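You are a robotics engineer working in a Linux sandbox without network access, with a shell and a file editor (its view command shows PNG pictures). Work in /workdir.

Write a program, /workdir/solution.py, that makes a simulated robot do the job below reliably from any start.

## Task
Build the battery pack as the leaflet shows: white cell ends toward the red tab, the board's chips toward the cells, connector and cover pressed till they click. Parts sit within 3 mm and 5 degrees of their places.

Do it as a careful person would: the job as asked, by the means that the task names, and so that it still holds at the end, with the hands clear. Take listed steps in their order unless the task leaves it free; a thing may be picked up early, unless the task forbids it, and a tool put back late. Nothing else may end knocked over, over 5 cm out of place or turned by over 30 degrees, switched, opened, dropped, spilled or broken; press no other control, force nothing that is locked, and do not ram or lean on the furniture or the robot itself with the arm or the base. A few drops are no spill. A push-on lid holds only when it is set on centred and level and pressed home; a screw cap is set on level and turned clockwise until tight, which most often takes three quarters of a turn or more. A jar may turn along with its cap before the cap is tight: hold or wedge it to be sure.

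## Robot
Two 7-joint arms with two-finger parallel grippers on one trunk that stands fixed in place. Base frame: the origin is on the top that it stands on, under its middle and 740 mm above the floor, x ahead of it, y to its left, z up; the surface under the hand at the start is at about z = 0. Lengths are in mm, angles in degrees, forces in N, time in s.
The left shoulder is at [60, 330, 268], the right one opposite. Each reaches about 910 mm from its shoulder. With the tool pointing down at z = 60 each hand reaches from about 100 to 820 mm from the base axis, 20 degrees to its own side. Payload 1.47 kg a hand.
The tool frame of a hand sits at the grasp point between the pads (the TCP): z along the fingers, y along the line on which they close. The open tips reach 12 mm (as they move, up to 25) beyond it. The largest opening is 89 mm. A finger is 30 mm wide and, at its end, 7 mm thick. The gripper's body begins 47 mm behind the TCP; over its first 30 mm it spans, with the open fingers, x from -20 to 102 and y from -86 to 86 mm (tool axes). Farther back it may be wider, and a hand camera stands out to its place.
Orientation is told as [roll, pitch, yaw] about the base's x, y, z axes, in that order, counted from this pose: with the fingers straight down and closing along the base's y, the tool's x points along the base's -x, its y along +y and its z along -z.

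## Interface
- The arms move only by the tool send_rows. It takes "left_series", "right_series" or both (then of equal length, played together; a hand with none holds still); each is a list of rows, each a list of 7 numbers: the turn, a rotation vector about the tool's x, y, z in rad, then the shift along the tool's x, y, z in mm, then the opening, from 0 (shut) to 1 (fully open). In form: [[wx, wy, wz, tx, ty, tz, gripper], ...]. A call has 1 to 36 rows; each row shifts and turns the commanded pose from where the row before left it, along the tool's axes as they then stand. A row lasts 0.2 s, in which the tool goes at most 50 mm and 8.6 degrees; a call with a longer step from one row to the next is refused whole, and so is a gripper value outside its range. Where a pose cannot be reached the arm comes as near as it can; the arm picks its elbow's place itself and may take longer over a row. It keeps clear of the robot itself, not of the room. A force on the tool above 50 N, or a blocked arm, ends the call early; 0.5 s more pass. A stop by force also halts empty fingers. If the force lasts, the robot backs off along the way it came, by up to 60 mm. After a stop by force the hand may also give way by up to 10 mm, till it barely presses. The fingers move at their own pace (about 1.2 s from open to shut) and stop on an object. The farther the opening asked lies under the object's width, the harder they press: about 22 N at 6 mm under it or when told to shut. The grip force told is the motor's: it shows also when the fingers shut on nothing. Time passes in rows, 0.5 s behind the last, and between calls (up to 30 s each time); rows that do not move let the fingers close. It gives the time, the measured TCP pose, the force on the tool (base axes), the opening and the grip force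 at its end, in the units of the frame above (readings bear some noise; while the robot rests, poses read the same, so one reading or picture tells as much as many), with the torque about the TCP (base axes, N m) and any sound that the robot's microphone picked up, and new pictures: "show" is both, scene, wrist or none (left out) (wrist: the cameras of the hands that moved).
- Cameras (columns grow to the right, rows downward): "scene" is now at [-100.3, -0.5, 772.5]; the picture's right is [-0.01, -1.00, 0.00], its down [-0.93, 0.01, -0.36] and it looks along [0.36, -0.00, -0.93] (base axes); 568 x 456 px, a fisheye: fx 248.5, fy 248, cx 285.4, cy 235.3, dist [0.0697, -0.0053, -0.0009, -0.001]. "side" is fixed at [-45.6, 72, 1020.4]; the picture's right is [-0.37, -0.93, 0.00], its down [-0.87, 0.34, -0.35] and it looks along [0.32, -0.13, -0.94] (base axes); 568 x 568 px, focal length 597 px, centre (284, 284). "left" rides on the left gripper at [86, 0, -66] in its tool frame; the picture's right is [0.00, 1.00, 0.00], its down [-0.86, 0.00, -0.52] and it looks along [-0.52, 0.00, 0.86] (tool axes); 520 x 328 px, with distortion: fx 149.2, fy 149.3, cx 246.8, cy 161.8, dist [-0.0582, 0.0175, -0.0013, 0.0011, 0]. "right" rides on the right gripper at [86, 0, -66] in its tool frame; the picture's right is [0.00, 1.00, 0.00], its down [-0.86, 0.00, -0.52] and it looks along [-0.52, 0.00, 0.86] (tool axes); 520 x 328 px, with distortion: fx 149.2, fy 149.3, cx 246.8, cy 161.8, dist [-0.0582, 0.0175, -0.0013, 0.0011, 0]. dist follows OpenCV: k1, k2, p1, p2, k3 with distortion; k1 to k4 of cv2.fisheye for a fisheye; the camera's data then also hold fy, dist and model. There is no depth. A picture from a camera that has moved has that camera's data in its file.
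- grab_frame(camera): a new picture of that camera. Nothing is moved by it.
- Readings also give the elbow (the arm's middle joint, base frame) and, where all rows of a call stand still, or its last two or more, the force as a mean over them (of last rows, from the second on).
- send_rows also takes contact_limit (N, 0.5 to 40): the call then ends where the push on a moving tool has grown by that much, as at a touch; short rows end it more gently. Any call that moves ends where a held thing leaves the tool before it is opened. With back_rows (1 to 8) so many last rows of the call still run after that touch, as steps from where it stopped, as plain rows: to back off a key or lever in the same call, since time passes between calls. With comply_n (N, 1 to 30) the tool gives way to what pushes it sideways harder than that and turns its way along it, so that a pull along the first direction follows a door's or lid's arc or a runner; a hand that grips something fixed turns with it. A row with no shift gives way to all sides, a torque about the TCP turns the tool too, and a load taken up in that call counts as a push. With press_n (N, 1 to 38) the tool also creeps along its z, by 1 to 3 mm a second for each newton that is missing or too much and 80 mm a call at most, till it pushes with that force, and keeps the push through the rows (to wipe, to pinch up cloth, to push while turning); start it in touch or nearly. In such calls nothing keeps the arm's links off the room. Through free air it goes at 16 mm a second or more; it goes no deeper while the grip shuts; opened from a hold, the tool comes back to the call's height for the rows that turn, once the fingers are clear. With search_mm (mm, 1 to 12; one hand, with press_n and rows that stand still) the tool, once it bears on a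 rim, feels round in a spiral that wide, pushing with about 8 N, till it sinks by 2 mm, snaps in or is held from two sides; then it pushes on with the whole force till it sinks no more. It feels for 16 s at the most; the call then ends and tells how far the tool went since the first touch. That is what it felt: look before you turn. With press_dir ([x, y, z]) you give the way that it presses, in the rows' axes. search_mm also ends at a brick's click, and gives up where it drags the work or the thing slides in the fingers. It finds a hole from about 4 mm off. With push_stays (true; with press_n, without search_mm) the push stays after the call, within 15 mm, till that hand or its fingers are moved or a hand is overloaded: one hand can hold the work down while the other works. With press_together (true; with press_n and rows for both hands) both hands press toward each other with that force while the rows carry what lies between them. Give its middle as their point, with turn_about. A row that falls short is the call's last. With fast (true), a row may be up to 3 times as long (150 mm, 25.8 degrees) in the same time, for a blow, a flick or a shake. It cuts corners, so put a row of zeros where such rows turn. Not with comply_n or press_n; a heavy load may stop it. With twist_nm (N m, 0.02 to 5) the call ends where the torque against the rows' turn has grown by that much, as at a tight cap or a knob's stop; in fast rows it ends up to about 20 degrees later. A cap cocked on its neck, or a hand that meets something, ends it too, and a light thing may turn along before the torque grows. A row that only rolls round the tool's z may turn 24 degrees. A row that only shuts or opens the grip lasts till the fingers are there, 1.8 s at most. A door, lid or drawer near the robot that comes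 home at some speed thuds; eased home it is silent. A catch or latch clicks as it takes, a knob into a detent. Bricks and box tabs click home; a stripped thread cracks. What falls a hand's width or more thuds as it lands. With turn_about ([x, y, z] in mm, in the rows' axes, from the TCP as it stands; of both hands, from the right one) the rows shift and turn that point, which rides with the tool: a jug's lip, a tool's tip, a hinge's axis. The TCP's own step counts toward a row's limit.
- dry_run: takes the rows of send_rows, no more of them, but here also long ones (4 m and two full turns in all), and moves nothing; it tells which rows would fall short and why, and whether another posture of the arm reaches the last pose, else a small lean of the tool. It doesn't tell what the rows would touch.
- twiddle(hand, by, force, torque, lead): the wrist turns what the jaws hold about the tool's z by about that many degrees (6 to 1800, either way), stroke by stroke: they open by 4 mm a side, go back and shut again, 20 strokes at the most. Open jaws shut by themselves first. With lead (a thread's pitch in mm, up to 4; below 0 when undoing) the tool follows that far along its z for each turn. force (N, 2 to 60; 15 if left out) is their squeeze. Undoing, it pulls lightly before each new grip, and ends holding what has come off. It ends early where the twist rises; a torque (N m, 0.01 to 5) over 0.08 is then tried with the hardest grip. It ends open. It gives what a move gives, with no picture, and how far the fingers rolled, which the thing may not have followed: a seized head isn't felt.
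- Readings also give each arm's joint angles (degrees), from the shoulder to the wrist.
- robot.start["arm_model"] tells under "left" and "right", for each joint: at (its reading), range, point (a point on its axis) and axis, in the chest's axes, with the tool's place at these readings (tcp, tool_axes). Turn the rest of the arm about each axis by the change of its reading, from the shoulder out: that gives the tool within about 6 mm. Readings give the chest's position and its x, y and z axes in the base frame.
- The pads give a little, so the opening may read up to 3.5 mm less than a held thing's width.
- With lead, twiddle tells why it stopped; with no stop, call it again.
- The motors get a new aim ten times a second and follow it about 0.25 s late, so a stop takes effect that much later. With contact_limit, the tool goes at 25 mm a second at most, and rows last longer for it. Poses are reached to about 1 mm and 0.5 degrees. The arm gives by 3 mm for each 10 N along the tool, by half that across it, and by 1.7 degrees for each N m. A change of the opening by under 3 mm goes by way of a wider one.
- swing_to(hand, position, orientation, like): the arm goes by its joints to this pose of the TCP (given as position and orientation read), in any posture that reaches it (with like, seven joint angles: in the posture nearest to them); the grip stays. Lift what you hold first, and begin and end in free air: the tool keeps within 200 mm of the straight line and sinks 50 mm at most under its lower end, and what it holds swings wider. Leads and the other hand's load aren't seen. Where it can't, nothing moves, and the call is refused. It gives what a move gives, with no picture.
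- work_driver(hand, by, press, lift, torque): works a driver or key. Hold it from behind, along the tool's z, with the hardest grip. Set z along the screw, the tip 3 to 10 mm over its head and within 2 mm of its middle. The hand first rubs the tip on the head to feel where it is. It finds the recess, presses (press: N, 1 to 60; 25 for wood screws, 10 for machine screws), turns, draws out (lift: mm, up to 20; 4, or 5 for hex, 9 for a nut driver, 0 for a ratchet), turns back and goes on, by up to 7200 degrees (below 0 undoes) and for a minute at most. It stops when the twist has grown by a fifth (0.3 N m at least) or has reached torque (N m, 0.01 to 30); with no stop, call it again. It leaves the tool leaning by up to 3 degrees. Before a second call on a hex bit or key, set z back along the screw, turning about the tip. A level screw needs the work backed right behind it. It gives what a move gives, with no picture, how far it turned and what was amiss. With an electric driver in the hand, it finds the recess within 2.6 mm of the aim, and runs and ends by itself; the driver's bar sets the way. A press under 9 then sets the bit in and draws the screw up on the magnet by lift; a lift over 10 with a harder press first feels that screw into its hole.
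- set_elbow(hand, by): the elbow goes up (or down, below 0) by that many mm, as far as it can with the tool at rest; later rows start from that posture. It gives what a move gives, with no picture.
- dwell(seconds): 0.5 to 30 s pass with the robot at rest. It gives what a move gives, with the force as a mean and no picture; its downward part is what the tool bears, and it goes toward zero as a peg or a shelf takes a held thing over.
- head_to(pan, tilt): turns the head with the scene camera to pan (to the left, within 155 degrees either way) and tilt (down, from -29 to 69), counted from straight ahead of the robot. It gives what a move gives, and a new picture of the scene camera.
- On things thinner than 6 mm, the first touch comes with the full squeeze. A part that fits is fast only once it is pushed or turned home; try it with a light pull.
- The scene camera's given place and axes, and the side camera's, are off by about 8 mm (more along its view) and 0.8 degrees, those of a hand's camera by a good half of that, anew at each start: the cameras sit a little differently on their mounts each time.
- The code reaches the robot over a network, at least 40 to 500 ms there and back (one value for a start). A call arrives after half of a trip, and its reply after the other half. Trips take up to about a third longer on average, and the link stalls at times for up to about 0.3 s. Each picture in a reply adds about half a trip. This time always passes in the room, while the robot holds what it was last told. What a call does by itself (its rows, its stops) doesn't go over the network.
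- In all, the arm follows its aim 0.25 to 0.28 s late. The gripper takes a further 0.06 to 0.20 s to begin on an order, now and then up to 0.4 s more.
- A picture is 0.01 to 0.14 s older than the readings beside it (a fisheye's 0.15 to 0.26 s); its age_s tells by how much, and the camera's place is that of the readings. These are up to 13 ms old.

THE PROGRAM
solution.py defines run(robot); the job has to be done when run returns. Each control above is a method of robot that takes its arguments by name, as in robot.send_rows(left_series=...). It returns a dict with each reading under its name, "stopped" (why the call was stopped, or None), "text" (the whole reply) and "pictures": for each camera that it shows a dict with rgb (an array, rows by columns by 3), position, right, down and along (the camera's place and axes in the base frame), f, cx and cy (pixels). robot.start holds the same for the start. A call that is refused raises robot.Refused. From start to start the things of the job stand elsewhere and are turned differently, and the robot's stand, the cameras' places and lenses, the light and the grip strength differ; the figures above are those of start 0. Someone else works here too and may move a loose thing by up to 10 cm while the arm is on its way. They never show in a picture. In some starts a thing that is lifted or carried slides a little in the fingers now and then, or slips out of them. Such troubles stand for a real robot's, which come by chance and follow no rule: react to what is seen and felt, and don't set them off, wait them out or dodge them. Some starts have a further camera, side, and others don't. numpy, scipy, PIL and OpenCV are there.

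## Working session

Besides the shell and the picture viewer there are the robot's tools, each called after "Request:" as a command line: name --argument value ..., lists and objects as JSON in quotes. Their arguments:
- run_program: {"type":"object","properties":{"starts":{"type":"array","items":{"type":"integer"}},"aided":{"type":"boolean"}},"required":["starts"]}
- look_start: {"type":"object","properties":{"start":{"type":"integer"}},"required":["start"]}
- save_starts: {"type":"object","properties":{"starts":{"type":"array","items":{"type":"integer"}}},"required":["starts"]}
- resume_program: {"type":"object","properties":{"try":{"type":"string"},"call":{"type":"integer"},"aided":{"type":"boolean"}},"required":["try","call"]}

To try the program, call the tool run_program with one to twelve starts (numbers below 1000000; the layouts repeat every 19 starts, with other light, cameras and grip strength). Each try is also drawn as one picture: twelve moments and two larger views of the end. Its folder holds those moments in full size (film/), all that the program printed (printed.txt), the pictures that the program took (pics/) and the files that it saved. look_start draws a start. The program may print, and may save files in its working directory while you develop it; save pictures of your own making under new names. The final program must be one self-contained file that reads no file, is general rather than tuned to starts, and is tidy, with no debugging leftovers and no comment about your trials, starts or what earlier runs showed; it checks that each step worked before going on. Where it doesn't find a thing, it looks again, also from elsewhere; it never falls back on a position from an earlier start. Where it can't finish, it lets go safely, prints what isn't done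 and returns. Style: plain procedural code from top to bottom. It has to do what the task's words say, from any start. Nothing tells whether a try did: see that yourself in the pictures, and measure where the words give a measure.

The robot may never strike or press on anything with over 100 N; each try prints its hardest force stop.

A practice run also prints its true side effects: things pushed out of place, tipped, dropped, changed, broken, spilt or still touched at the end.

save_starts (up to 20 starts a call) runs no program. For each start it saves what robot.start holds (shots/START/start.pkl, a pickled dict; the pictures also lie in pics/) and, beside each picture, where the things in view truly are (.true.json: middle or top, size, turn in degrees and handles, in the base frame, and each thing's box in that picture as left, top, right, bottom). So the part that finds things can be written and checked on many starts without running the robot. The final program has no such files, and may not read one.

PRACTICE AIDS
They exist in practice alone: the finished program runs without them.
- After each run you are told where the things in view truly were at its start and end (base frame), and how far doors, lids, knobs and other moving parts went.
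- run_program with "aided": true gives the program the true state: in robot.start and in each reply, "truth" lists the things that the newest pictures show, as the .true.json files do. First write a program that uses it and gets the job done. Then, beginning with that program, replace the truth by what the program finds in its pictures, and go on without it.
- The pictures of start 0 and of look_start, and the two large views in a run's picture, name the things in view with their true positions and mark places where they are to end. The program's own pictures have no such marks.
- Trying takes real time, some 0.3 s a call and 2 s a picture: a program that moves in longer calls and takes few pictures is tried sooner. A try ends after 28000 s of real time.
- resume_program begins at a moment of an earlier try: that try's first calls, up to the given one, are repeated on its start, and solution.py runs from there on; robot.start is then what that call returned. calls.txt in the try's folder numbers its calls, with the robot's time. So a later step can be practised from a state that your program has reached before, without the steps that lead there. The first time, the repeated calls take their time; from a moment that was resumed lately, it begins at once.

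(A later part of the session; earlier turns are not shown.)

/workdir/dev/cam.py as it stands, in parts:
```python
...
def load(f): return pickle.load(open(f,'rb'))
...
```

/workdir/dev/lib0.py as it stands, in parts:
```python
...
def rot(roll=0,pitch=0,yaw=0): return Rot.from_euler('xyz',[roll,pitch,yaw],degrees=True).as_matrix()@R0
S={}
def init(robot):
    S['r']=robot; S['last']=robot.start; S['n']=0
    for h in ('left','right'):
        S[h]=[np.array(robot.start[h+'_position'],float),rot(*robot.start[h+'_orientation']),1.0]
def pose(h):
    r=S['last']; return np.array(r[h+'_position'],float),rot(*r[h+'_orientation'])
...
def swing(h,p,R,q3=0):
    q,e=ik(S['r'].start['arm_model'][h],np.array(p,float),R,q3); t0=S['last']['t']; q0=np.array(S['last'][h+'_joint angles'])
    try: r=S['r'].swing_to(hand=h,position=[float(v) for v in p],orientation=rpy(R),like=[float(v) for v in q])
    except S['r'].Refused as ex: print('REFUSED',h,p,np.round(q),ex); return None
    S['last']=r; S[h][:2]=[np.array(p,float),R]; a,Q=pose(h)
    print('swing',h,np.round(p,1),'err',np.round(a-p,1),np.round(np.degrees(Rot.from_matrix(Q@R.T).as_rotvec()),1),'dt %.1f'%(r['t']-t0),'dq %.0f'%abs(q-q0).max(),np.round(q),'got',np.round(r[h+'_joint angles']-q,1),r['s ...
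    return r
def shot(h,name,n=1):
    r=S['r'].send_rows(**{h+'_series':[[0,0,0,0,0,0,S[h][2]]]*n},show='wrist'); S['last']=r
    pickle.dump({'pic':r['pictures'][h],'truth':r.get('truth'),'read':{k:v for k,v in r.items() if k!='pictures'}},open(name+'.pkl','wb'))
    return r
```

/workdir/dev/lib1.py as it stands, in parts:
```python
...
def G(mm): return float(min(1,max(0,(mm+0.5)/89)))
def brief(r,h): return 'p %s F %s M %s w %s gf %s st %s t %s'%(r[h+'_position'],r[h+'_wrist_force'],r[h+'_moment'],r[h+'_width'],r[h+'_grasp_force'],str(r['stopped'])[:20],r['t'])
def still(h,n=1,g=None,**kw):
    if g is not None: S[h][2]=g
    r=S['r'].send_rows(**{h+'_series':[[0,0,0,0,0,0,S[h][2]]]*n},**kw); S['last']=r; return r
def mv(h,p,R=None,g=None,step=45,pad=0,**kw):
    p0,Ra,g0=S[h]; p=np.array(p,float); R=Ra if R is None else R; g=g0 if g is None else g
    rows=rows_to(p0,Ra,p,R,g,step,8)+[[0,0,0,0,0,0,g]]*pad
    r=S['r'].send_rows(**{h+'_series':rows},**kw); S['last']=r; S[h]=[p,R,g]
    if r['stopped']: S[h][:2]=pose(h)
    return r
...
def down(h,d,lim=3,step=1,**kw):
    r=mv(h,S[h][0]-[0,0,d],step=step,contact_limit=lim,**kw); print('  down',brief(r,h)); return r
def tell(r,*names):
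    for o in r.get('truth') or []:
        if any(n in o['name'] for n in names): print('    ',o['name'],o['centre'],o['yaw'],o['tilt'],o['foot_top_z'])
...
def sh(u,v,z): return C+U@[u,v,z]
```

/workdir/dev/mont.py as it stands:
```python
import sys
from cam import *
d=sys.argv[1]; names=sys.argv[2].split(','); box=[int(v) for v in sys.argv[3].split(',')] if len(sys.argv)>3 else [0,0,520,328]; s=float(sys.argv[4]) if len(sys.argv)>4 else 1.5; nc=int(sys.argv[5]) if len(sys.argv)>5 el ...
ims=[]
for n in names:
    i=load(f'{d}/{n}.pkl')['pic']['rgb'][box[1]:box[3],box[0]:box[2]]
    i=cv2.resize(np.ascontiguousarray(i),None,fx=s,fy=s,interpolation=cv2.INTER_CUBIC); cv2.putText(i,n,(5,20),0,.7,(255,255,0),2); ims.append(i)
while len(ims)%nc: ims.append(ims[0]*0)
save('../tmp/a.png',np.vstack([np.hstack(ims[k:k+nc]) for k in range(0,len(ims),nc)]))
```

```bash
cd /workdir; cut -c1-200 runs/008_start9/printed.txt | head -90; cd dev;  python3 mont.py ../runs/008_start9 C0a,C0b,C0c,C0e,C1a,C1b,C3a,C3b,C4a,C4b,C4c,C4e,C5c,C5e,Kb,Kd 160,100,340,240 2.3 4
```

```text
swing right [227 151  90] err [0.1 0.7 0.2] [-0.1  0.2 -0.2] dt 3.0 dq 92 [ 71.  18.   0. 118.  -0.  44.  55.] got [-1.1  0.1  1.1 -0.3 -0.3  0.3  0.3] None
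  exact [227. 151.  50.] 0 err [ 0.2  0.2 -0.2] [-0.05  0.19 -0.2 ] cmd- [0. 0. 0.]
  down p [227.1, 151.0, 26.3] F [-1.1, 0.1, -0.8] M [-0.01, 0.0, -0.01] w 80.7 gf 0.1 st None t 338.8
grip p [227.1, 151.0, 26.6] F [-0.9, -1.0, 0.4] M [-0.01, 0.01, 0.0] w 65.3 gf 26.9 st None t 340.9
p [226.8, 151.5, 86.2] F [-0.2, 0.4, -0.1] M [-0.04, 0.0, 0.02] w 0.1 gf 22.4 st None t 344.4
    cell [225.0, 158.0, 9.0] -74.0 1 [0.0, 18.0] rel [ -1.8   6.5 -77.2] local [-115.1  -99.5    9. ]
swing right [312.3 116.1  90. ] err [0.5 0.4 0.1] [ 0.  0. -0.] dt 1.4 dq 11 [ 61.  18.   0. 118.  -0.  44.  61.] got [-0.8  0.1  0.8 -0.1 -0.4 -0.   0.3] None
  exact [312.3 116.1  58. ] 0 err [ 0.04 -0.07  0.1 ] [-0.   -0.1   0.06] cmd- [0. 0. 0.]
    cell [225.0, 158.0, 9.0] -74.0 1 [0.0, 18.0] rel [-87.3  42.  -49.4] local [-115.1  -99.5    9. ]
  down p [312.2, 116.5, 43.3] F [0.0, 0.6, 0.0] M [0.02, -0.01, 0.0] w 0.1 gf 22.7 st None t 350.7
   local [-74.1 -12.1  43.3] offs 0 0
 None
    cell [225.0, 158.0, 9.0] -74.0 1 [0.0, 18.0] rel [-87.5  41.7 -83.4] local [-115.1  -99.5    9. ]
     battery shell [334.0, 32.0, 6.0] -91.0 0 [0.0, 12.0]
REFUSED right [176, 251, 90] [ 79.  32.   0.  96.  -0.  52. 136.] it found no way there; nothing moved
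  exact [176. 251.  50.] 2 err [ 14.8 -13.4   5. ] [ 0.06 -0.08  5.9 ] cmd- [-44.3  40.1 -14.8]
  down p [191.1, 237.4, 30.3] F [0.6, -0.7, -0.3] M [-0.02, 0.01, 0.0] w 80.1 gf 0.0 st None t 365.9
grip p [190.7, 237.6, 30.7] F [-0.8, -0.1, 0.1] M [0.0, 0.03, 0.01] w 0.0 gf 22.0 st None t 368.4
p [191.0, 237.5, 46.4] F [0.9, 0.2, -0.5] M [0.01, 0.0, 0.0] w 0.0 gf 22.5 st None t 370.6
    cell [148.0, 247.0, 9.0] -162.0 0 [0.0, 18.0] rel [-43.    9.5 -37.4] local [-203.6 -177.1    9. ]
swing right [332.3 115.9  90. ] err [ 0.5 -0.  -0.1] [-0.  -0.3 -0. ] dt 2.6 dq 68 [ 59.  20.   0. 115.  -0.  45.  59.] got [-2.7 -0.   2.9  0.  -1.7 -0.2  1.2] None
  exact [332.3 114.9  58. ] 2 err [-0.16  0.25 -0.1 ] [-0.1   0.1  -0.04] cmd- [-0.2 -0.6  0.2]
    cell [378.0, 210.0, 13.0] -112.0 7 [0.0, 26.0] rel [ 45.9  94.9 -44.9] local [-168.    53.1   13. ]
  down p [332.1, 115.2, 43.1] F [-0.6, -0.3, 0.1] M [0.03, -0.01, 0.01] w 0.0 gf 22.6 st None t 381.8
   local [-73.    7.8  43.1] offs 1 0
 None
    cell [378.0, 210.0, 13.0] -112.0 7 [0.0, 26.0] rel [ 46.2  95.5 -79.8] local [-168.    53.1   13. ]
     battery shell [334.0, 32.0, 6.0] -91.0 0 [0.0, 12.0]
REFUSED right [526, 277, 90] [52. 68.  0. 35. -0. 76. 33.] it found no way there; nothing moved
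  exact [526. 277.  50.] 2 err [-31.  -28.3   6.5] [ 0.1   0.03 -2.8 ] cmd- [ 94.8  83.6 -20.3]
  down p [495.7, 248.3, 31.4] F [0.2, 0.2, 0.0] M [-0.02, 0.0, 0.03] w 80.3 gf 0.0 st None t 397.6
grip p [495.8, 248.5, 31.7] F [0.0, 0.2, -0.1] M [0.02, -0.01, 0.02] w 0.0 gf 22.2 st None t 399.7
p [494.7, 246.3, 90.9] F [0.3, 0.7, -0.2] M [-0.02, 0.05, -0.04] w 0.0 gf 21.8 st None t 402.4
    cell [526.0, 277.0, 9.0] -71.0 0 [0.0, 18.0] rel [ 31.3  30.7 -81.9] local [-236.   200.7    9. ]
swing right [311.8  42.4  90. ] err [-0.  -0.2  0. ] [-0.1 -0.3 -0. ] dt 3.2 dq 106 [ 56.   8.   0. 132.  -0.  40.  56.] got [ 0.9  0.  -0.8 -0.  -0.2 -0.1  0.3] None
  exact [309.8  43.9  58. ] 2 err [-0.31  0.21  0.9 ] [-0.1   0.2   0.06] cmd- [-0.1 -0.2  0.9]
    cell [225.0, 158.0, 9.0] -74.0 1 [0.0, 18.0] rel [-85.5 113.6 -49.8] local [-115.1  -99.5    9. ]
  down p [309.4, 43.9, 44.1] F [-0.3, 0.5, -0.8] M [-0.02, -0.01, 0.0] w 0.0 gf 22.3 st None t 414.3
   local [ -1.5 -14.4  44.1] offs -1.5 -2
 None
    cell [225.0, 158.0, 9.0] -74.0 1 [0.0, 18.0] rel [-84.5 113.7 -84.7] local [-115.1  -99.5    9. ]
     battery shell [334.0, 32.0, 6.0] -91.0 0 [0.0, 12.0]
swing right [ 330 -300  250] err [-0.4  0.  -0.3] [-0.  -0.2 -0.2] dt 2.6 dq 71 [  6. -41.   0. 148.  -0.  73. -14.] got [ 0.1 -0.3  0.   0.2  0.  -0.1  0.3] None
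swing left [258 378  90] err [-0.1  0.2  0.2] [ 0.   0.  -0.2] dt 5.5 dq 232 [-14. -48.   0. 179.  -0.  49. 177.] got [-2.4 -0.1  3.4 -0.   3.4  0.2 -2.5] None
  exact [258. 378.  50.] 2 err [-0.4 -0.3 -0.9] [ 0.   0.  -0.2] cmd- [-0.2  0.1 -0.4]
  down p [257.4, 377.8, 47.4] F [0.6, 0.3, 0.1] M [0.02, 0.02, 0.01] w 80.0 gf 0.1 st None t 435.8
grip p [257.4, 377.8, 47.3] F [-0.5, 0.4, 0.3] M [0.01, 0.03, 0.01] w 0.2 gf 21.8 st None t 438.2
p [258.0, 378.5, 107.4] F [-0.1, 0.1, -0.4] M [-0.01, 0.02, 0.02] w 0.2 gf 21.7 st None t 440.6
    cell [258.0, 378.0, 9.0] 101.0 0 [0.0, 18.0] rel [  0.   -0.5 -98.4] local [-335.3  -67.9    9. ]
swing left [331.8  42.2  90. ] err [-0.3 -0.5 -0.4] [ 0.1 -0.1 -0.4] dt 3.5 dq 116 [ 47.  -0.   0. 143.   0.  37.  46.] got [-6.4  0.1  6.6 -0.1 -0.2  0.  -0.2] None
  exact [333.8  40.2  58. ] 2 err [ 0.01 -0.64  0.6 ] [-0.1   0.4  -0.24] cmd- [ 0.2 -0.3  0.1]
    cell [225.0, 158.0, 9.0] -74.0 1 [0.0, 18.0] rel [-108.8  118.3  -49.4] local [-115.1  -99.5    9. ]
  down p [333.8, 39.5, 52.0] F [0.1, 0.3, 0.2] M [0.05, -0.01, 0.01] w 0.2 gf 22.0 st stopped in row 6 (le t 452.1
   local [ 2.7 10.  52. ] offs 2 2
 None
    cell [225.0, 158.0, 9.0] -74.0 1 [0.0, 18.0] rel [-108.5  117.8  -92.5] local [-115.1  -99.5    9. ]
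     battery shell [334.0, 32.0, 6.0] -91.0 0 [0.0, 12.0]
swing left [310 470  90] err [-0.6  0.8 -0.2] [-0.2  0.1  0. ] dt 2.6 dq 69 [-29. -22.   0. 164.   0.  38.   2.] got [ 0.7  0.1 -1.1 -0.1 -0.5  0.2  0.1] None
  exact [310. 470.  50.] 2 err [ 0.7  0.  -0.7] [-0.1   0.17  0.4 ] cmd- [ 0.4 -0.2 -0.3]
  down p [311.1, 469.8, 25.5] F [0.4, -0.2, -0.5] M [-0.01, 0.02, -0.01] w 81.0 gf 0.1 st None t 469.2
grip p [310.7, 469.9, 25.5] F [1.3, -1.2, -0.3] M [-0.03, 0.03, 0.0] w 64.8 gf 26.9 st None t 471.3
p [310.5, 469.8, 85.5] F [-0.9, 0.4, -1.0] M [0.02, -0.01, -0.01] w 64.8 gf 27.4 st None t 473.8
    cell [310.0, 469.0, 69.0] -59.0 4 [59.0, 79.0] rel [ -0.5  -0.8 -16.5] local [-426.6  -16.5   69. ]
swing left [311.3 -31.3  90. ] err [-0.1 -0.3 -0.6] [ 0.   0.2 -0. ] dt 2.8 dq 83 [ 55.   7.   0. 134.   0.  39.  55.] got [-0.1  0.1  0.1 -0.1  0.2  0.1 -0.2] None
  exact [314.3 -29.3  58. ] 2 err [-0.15 -0.66  0.6 ] [-0.4   0.   -0.04] cmd- [ 0.2 -0.8  0.6]
    cell [314.0, -30.0, 40.0] -90.0 6 [30.0, 50.0] rel [ -0.2   0.  -18.5] local [72.4 -9.3 40. ]
  down p [314.7, -30.8, 48.6] F [-0.4, 0.9, 0.6] M [-0.04, -0.04, 0.01] w 64.8 gf 27.5 st stopped in row 8 (le t 485.3
   local [73.2 -8.6 48.6] offs -2 3
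 None
    cell [307.0, -31.0, 15.0] -87.0 57 [0.0, 31.0] rel [ -7.5  -0.5 -83.8] local [ 73.4 -16.3  15. ]
     battery shell [334.0, 32.0, 6.0] -91.0 0 [0.0, 12.0]
swing left [378 210  90] err [-0.2  0.4  0. ] [-0.   0.2  0.1] dt 2.2 dq 56 [ 21. -11.   0. 154.   0.  37.  -1.] got [ 1.1  0.1 -1.2 -0.2 -0.3  0.2  0.2] None
  exact [378. 210.  50.] 1 err [0.1 0.  0.3] [-0.04 -0.09  0.1 ] cmd- [1.  0.6 0.9]
  down p [378.5, 210.2, 27.2] F [0.0, -0.4, -0.2] M [0.0, 0.02, -0.01] w 80.0 gf 0.1 st None t 498.4
grip p [378.7, 210.3, 27.6] F [-1.2, 0.1, 2.0] M [-0.03, 0.06, -0.01] w 66.5 gf 27.1 st None t 500.5
p [379.4, 211.0, 86.5] F [-0.5, -1.1, -1.2] M [0.01, -0.03, -0.01] w 65.9 gf 27.8 st None t 503.1
    cell [379.0, 211.0, 72.0] -112.0 8 [58.0, 85.0] rel [ -0.4   0.  -14.5] local [-169.    54.1   72. ]
swing left [331.3 -31.4  90. ] err [-0.3 -0.6  0.1] [ 0.2 -0.  -0.2] dt 2.3 dq 54 [ 53.   9.   0. 131.   0.  40.  53.] got [-1.9  0.1  2.  -0.2 -0.7  0.2  0.3] None
  exact [328.3 -31.4  58. ] 2 err [-0.04 -0.17  0.6 ] [0.   0.1  0.16] cmd- [-0.6 -0.2  0.4]
    cell [328.0, -32.0, 44.0] -90.0 8 [30.0, 57.0] rel [ -0.4  -0.4 -14.6] local [74.3  4.7 44. ]
  down p [327.8, -31.0, 43.0] F [-0.3, -0.7, -0.4] M [-0.02, 0.02, 0.02] w 65.9 gf 27.2 st None t 513.9
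   local [73.3  4.5 43. ] offs 0 -3
 None
    cell [332.0, -31.0, 15.0] -94.0 38 [-1.0, 31.0] rel [  4.3   0.  -77.7] local [73.2  8.7 15. ]
     battery shell [334.0, 32.0, 6.0] -91.0 0 [0.0, 12.0]
swing left [330 450 300] err [-0.3  0.4  0.6] [0.  0.1 0.1] dt 3.4 dq 108 [-24. -36.   0. 137.   0.  79. -54.] got [-0.6  0.1  0.4 -0.1  0.1  0.1 -0.2] None
swing right [ 479 -363   90] err [ 0.   0.  -0.4] [0.1 0.2 0.2] dt 1.9 dq 45 [ -5.   4.   0. 138.  -0.  38.  17.] got [ 0.6  0.2 -0.6 -0.3  0.1  0.3 -0.3] None
  exact [ 479. -363.   50.] 2 err [ 0.3 -0.2 -0.5] [ 0.   0.  -0.1] cmd- [-0.3 -0.2 -0.5]
  down p [479.1, -363.1, 32.3] F [0.2, 0.1, -0.6] M [0.0, 0.0, 0.02] w 27.0 gf 0.1 st None t 533.3
grip p [479.2, -363.1, 32.3] F [-0.4, -0.1, 0.9] M [-0.01, -0.02, 0.02] w 10.1 gf 28.3 st None t 534.9
```

View /workdir/tmp/a.png

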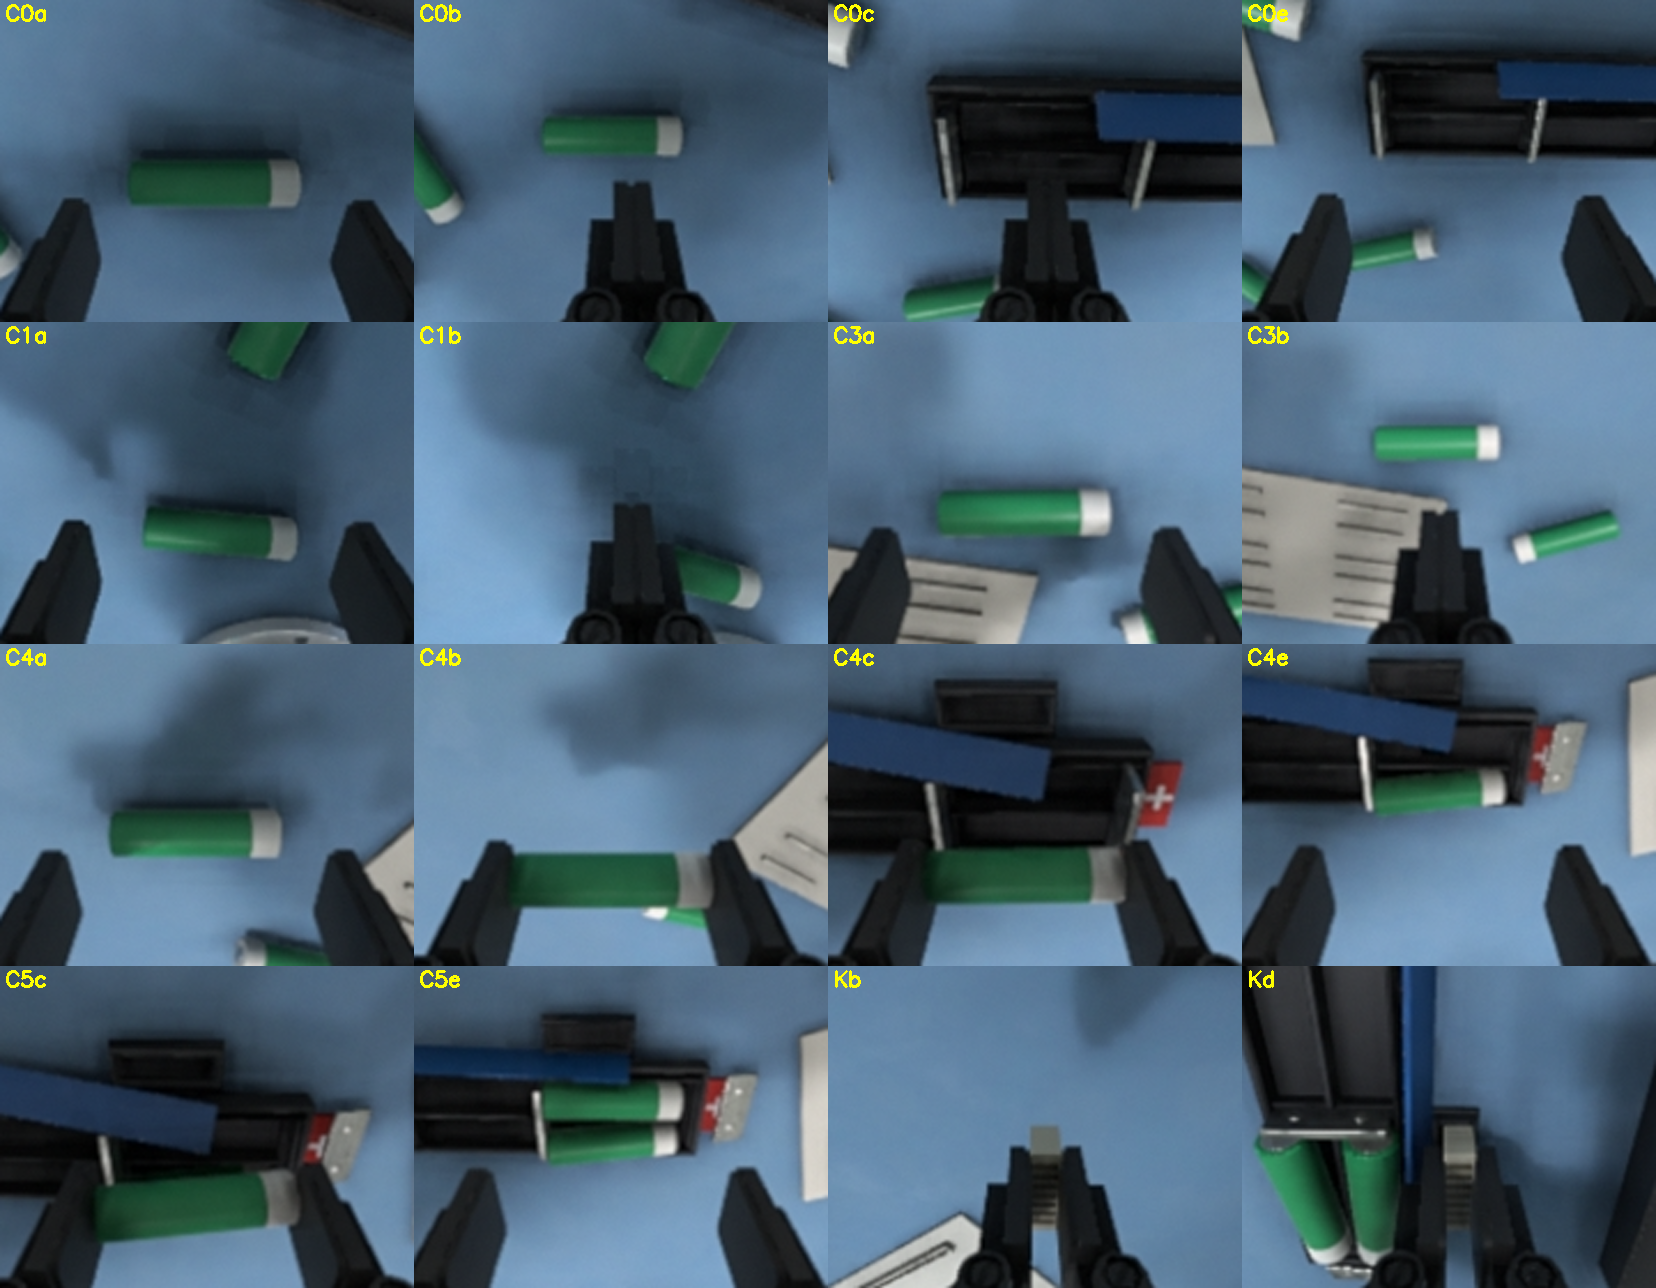

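View /workdir/runs/008_start9/film.png

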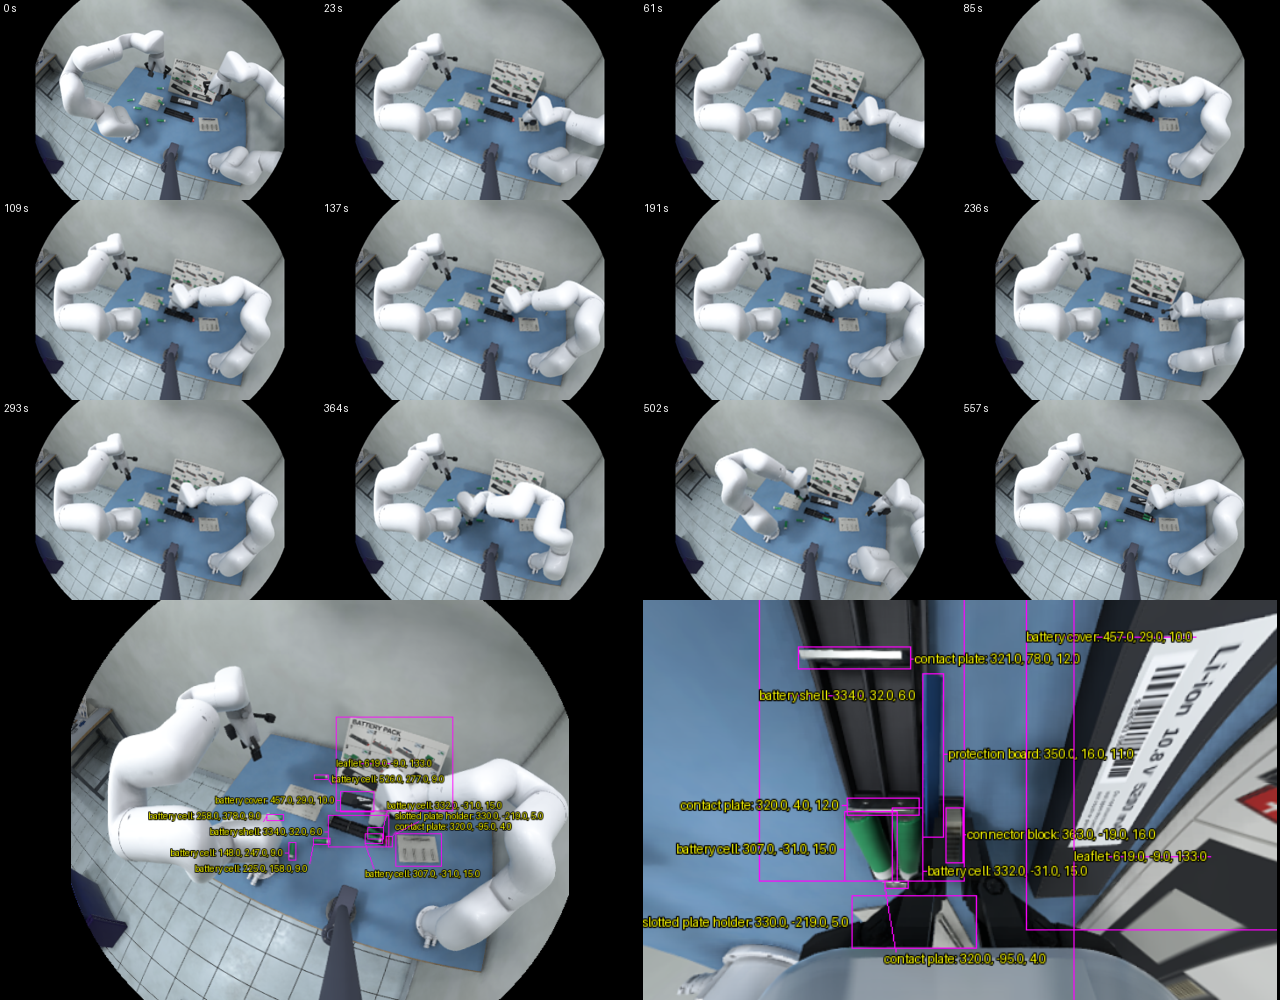

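```bash
cd /workdir; head -5 runs/008_start9/calls.txt; sed -n 230,242p runs/008_start9/calls.txt; tail -5 runs/007_start9/calls.txt; ls runs/008_start9/pics | head; cd dev; python3 - <<'E'
from cam import *
for n in ('C0a','C0b','C0c'):
    d=load(f'../runs/008_start9/{n}.pkl'); print(n,[(o['name'][:9],o['centre'],o['tilt']) for o in d['truth'] if 'cell' not in o['name']])
E
```

```text
1 3.0 s swing_to
2 7.0 s swing_to
3 8.3 s swing_to
4 10.3 s send_rows
5 11.6 s send_rows
230 321.1 s send_rows
231 323.1 s send_rows
232 324.2 s send_rows
233 325.6 s send_rows
234 327.0 s send_rows
235 328.3 s send_rows
236 329.3 s send_rows
237 332.3 s swing_to
238 334.3 s send_rows
239 335.5 s send_rows
240 336.6 s send_rows
241 338.8 s send_rows
242 340.9 s send_rows
232 333.7 s send_rows
233 335.1 s send_rows
234 336.5 s send_rows
235 337.8 s send_rows
236 338.8 s send_rows
275_right.json
275_right.png
279_right.json
279_right.png
283_right.json
283_right.png
287_right.json
287_right.png
291_right.json
291_right.png
C0a [('battery s', [334.0, 32.0, 6.0], 0), ('contact p', [323.0, 152.0, 12.0], 0), ('contact p', [321.0, 78.0, 12.0], 0), ('contact p', [320.0, 4.0, 12.0], 0), ('contact p', [321.0, -68.0, 20.0], 4), ('protectio', [342.0, 43.0, 20.0], 31), ('connector', [479.0, -363.0, 8.0], 0), ('battery c', [457.0, 29.0, 10.0], 0), ('slotted p', [330.0, -219.0, 5.0], 0)]
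C0b [('battery s', [334.0, 32.0, 6.0], 0), ('contact p', [323.0, 152.0, 12.0], 0), ('contact p', [321.0, 78.0, 12.0], 0), ('contact p', [320.0, 4.0, 12.0], 0), ('contact p', [321.0, -68.0, 20.0], 4), ('protectio', [342.0, 43.0, 20.0], 31), ('connector', [479.0, -363.0, 8.0], 0), ('battery c', [457.0, 29.0, 10.0], 0), ('slotted p', [330.0, -219.0, 5.0], 0)]
C0c [('battery s', [334.0, 32.0, 6.0], 0), ('contact p', [323.0, 152.0, 12.0], 0), ('contact p', [321.0, 78.0, 12.0], 0), ('contact p', [320.0, 4.0, 12.0], 0), ('contact p', [321.0, -68.0, 20.0], 4), ('protectio', [342.0, 43.0, 20.0], 31), ('connector', [479.0, -363.0, 8.0], 0), ('battery c', [457.0, 29.0, 10.0], 0), ('leaflet', [619.0, -9.0, 133.0], 0)]
```

```bash
cd /workdir/dev; cat > ex4.py <<'E'
def extra(r):
    t=r['text'].split('\n'); i=[k for k,l in enumerate(t) if l.startswith('head pan')][0]
    return ' | '.join(t[i+1:])[:400]
def near(r,name,p):
    o=min((o for o in r['truth'] if name in o['name']),key=lambda o:np.linalg.norm(o['centre']-p)); print('    ',name,o['centre'],o['yaw'],o['tilt'],o['foot_top_z'],'rel',np.round(o['centre']-p,1),'local',np.round(U.T@(o['centre']-C),1)); return o
def seat(h,n,search,mode):
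    if mode=='search':
        r=down(h,5.5,2,1)
        r=still(h,2,press_n=n,search_mm=search); print('  search',brief(r,h),extra(r)); S[h][:2]=pose(h)
    elif mode=='press':
        r=down(h,5.5,2,1)
        r=still(h,12,press_n=n); print('  press',brief(r,h),extra(r)); S[h][:2]=pose(h)
    else:
        r=down(h,13,n,1)
    print('   local',np.round(U.T@(pose(h)[0]-C),1))
def run(robot):
    init(robot); h='right'
    tell(robot.start,'shell','holder')
    swing('left',[330,450,300],rot(0,0,150))
    swing('right',[300,-200,200],rot(0,0,-163))
    P=[[288.3,-168.9],[300,-207.1],[311.7,-245.4],[323.4,-283.6]]
    for k,(p,u) in enumerate(zip(P,(-111,-37,37,111))):
        R=rot(0,0,-163)
        swing(h,[*p,70],R); mv(h,[*p,50],g=G(16)); still(h,3); down(h,14,4,3)
        r=still(h,1,0); print('grip',brief(r,h))
        mv(h,S[h][0]+[0,0,15],step=5); r=mv(h,S[h][0]+[0,0,20]); print(brief(r,h))
        R=rot(0,0,SY-90)
        swing(h,sh(u,-2,70),R)
        for du,dv,mode in [[(1.5,0,'down'),(-1.5,0,'press'),(0,1.5,'down'),(0,-1.5,'press')],[(2.5,0,'search'),(0,2.5,'search'),(0,-2.5,'search')],[(-3.5,2,'search'),(2.5,0,'press'),(0,2.5,'press'),(0,0,'search')],[(-2,-2,'search'),(2,0,'search')]][k]:
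            print('plate',k,du,dv,mode)
            mv(h,[*S[h][0][:2],49],step=5); mv(h,sh(u+du,-2+dv,47),R,pad=1); print('   start',np.round(U.T@(pose(h)[0]-C),1))
            seat(h,10,4,mode); r=shot(h,'x'); near(r,'plate',pose(h)[0]); tell(r,'shell')
        still(h,1,G(10)); mv(h,S[h][0]+[0,0,15],step=5); mv(h,S[h][0]+[0,0,20]); r=shot(h,f'P{k}e'); near(r,'plate',pose(h)[0])
    p=[368,-207.3]; R=rot(0,0,-73)
    swing(h,[*p,70],R); mv(h,[*p,50],g=G(16)); still(h,3); down(h,14,4,3)
    r=still(h,1,0); print('grip',brief(r,h))
    mv(h,S[h][0]+[0,0,15],step=5); mv(h,S[h][0]+[0,0,20])
    R=rot(0,0,SY); swing(h,sh(0,21.5,70),R)
    for du,dv,mode in [(0,1.5,'search'),(2,-1.5,'search'),(0,1,'down'),(-1.5,0,'press'),(0,0,'search')]:
        print('board',du,dv,mode)
        mv(h,[*S[h][0][:2],49],step=5); mv(h,sh(du,21.5+dv,47),R,pad=1); print('   start',np.round(U.T@(pose(h)[0]-C),1))
        seat(h,10,4,mode); r=shot(h,'x'); near(r,'board',pose(h)[0]); tell(r,'shell')
    still(h,1,G(10)); mv(h,S[h][0]+[0,0,15],step=5); mv(h,S[h][0]+[0,0,60]); r=shot(h,'Be'); tell(r,'board','shell','plate')
E
cat lib0.py lib1.py ex4.py > ../solution.py
```

```text
(no output)
```

Request:
run_program --starts '[28]' --aided true

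```text
start 28: the program ran to its end; ended at 346 s after 149 calls; force stops 0; side effects: none; picture: runs/009_start28/film.png
truly, at the start (base frame, mm): battery shell middle [335.0, 34.0, 6.0], turned -90.0 degrees; battery cell middle [378.0, 210.0, 13.0], turned -112.0 degrees; battery cell middle [227.0, 151.0, 9.0], turned -74.0 degrees; battery cell middle [310.0, 471.0, 9.0], turned -59.0 degrees; battery cell middle [176.0, 251.0, 9.0], turned -147.0 degrees; battery cell middle [258.0, 378.0, 9.0], turned 101.0 degrees; battery cell middle [526.0, 278.0, 9.0], turned -71.0 degrees; contact plate middle [289.0, -169.0, 13.0], turned -73.0 degrees; contact plate middle [300.0, -207.0, 13.0], turned -73.0 degrees; contact plate middle [312.0, -245.0, 13.0], turned -73.0 degrees; contact plate middle [323.0, -283.0, 13.0], turned -73.0 degrees; protection board middle [368.0, -207.0, 13.0], turned -73.0 degrees; connector block middle [479.0, -363.0, 8.0], turned 159.0 degrees; battery cover middle [457.0, 29.0, 10.0], turned -86.0 degrees; ribbed cell holder middle [370.0, 302.0, 4.0], turned -90.0 degrees; leaflet middle [619.0, -9.0, 133.0], turned -90.0 degrees
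truly, at the end (base frame, mm): battery shell middle [323.0, 40.0, 6.0], turned -90.0 degrees; battery cell middle [378.0, 210.0, 13.0], turned -112.0 degrees; battery cell middle [227.0, 151.0, 9.0], turned -74.0 degrees; battery cell middle [310.0, 471.0, 9.0], turned -59.0 degrees; battery cell middle [176.0, 251.0, 9.0], turned -147.0 degrees; battery cell middle [258.0, 378.0, 9.0], turned 101.0 degrees; battery cell middle [526.0, 278.0, 9.0], turned -71.0 degrees; contact plate middle [311.0, 159.0, 12.0], turned -91.0 degrees; contact plate middle [310.0, 86.0, 12.0], turned -91.0 degrees; contact plate middle [309.0, 12.0, 12.0], turned -90.0 degrees; contact plate middle [309.0, -62.0, 12.0], turned -91.0 degrees; protection board middle [343.0, 37.0, 10.0], turned -101.0 degrees; connector block middle [479.0, -363.0, 8.0], turned 159.0 degrees; battery cover middle [457.0, 29.0, 10.0], turned -86.0 degrees; leaflet middle [619.0, -9.0, 133.0], turned -90.0 degrees; slotted plate holder middle [330.0, -219.0, 5.0], turned -73.0 degrees
 0 1.5 search
   start [-0.2 23.3 46.9]
  down p [346.9, 41.9, 41.5] F [0.1, -0.3, 0.2] M [0.02, -0.01, 0.03] w 1.7 gf 24.8 st None t 265.2
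  search p [352.4, 45.8, 36.5] F [-2.7, 3.1, 6.1] M [0.17, 0.09, 0.04] w 1.7 gf 24.2 st None t 282.4 
   local [-3.7 27.8 36.5]
     board [352.0, 45.0, 14.0] -93.0 4 [1.0, 27.0] rel [ -0.5  -0.7 -22.5] local [-2.9 27.4 14. ]
     battery shell [333.0, 32.0, 6.0] -95.0 0 [0.0, 12.0]
board 2 -1.5 search
   start [ 6.3 21.7 43.8]
  down p [344.9, 36.9, 37.5] F [0.1, 0.3, -0.5] M [0.02, -0.03, 0.01] w 1.7 gf 24.5 st None t 287.1
  search p [343.1, 35.0, 36.1] F [3.1, -4.6, 9.7] M [-0.04, -0.06, 0.0] w 1.7 gf 24.3 st None t 304.3 
   local [ 7.1 18.6 36.1]
     board [343.0, 35.0, 14.0] -91.0 3 [2.0, 25.0] rel [  0.   -0.1 -22.1] local [ 7.1 18.5 14. ]
     battery shell [327.0, 40.0, 6.0] -91.0 0 [0.0, 12.0]
board 0 1 down
   start [-0.6 18.5 42.1]
  down p [343.4, 43.3, 37.1] F [-0.4, -0.5, 0.1] M [0.0, -0.03, 0.03] w 1.7 gf 23.9 st stopped in row 11 (r t 310.0
   local [-1.2 18.9 37.1]
     board [343.0, 43.0, 15.0] -90.0 4 [2.0, 28.0] rel [ -0.5  -0.4 -22.2] local [-0.9 18.5 15. ]
     battery shell [322.0, 40.0, 6.0] -90.0 0 [0.0, 12.0]
board -1.5 0 press
   start [-1.3 20.6 46.8]
  down p [345.8, 42.5, 41.6] F [-0.2, -0.2, 0.9] M [-0.03, -0.01, 0.0] w 1.7 gf 24.1 st None t 314.7
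  press p [346.9, 44.8, 35.8] F [-2.7, -2.4, 11.8] M [-0.3, 0.08, -0.03] w 1.7 gf 25.0 st None t 317.7 
   local [-2.7 22.3 35.8]
     board [347.0, 45.0, 14.0] -90.0 5 [0.0, 28.0] rel [  0.    0.1 -21.8] local [-2.9 22.4 14. ]
     battery shell [322.0, 40.0, 6.0] -90.0 0 [0.0, 12.0]
board 0 0 search
   start [ 2.2 20.3 41.2]
  down p [344.7, 39.7, 36.4] F [-0.1, -0.1, 0.5] M [-0.02, -0.01, 0.01] w 1.7 gf 24.0 st stopped in row 6 (ri t 322.6
  search p [344.4, 35.8, 36.4] F [5.3, -0.9, 9.5] M [-0.25, -0.14, 0.05] w 1.7 gf 24.6 st None t 339.8 
   local [ 6.3 19.9 36.4]
     board [344.0, 36.0, 14.0] -89.0 5 [0.0, 29.0] rel [  0.2  -0.1 -22.4] local [ 6.1 19.5 14. ]
     battery shell [323.0, 40.0, 6.0] -90.0 0 [0.0, 12.0]
     battery shell [323.0, 40.0, 6.0] -90.0 0 [0.0, 12.0]
     contact plate [311.0, 159.0, 12.0] -91.0 0 [3.0, 21.0]
     contact plate [310.0, 86.0, 12.0] -91.0 0 [3.0, 21.0]
     contact plate [309.0, 12.0, 12.0] -90.0 0 [3.0, 21.0]
     contact plate [309.0, -62.0, 12.0] -91.0 0 [3.0, 21.0]
     protection board [343.0, 37.0, 10.0] -101.0 63 [0.0, 21.0]
     slotted plate holder [330.0, -219.0, 5.0] -73.0 0 [0.0, 10.0]
```

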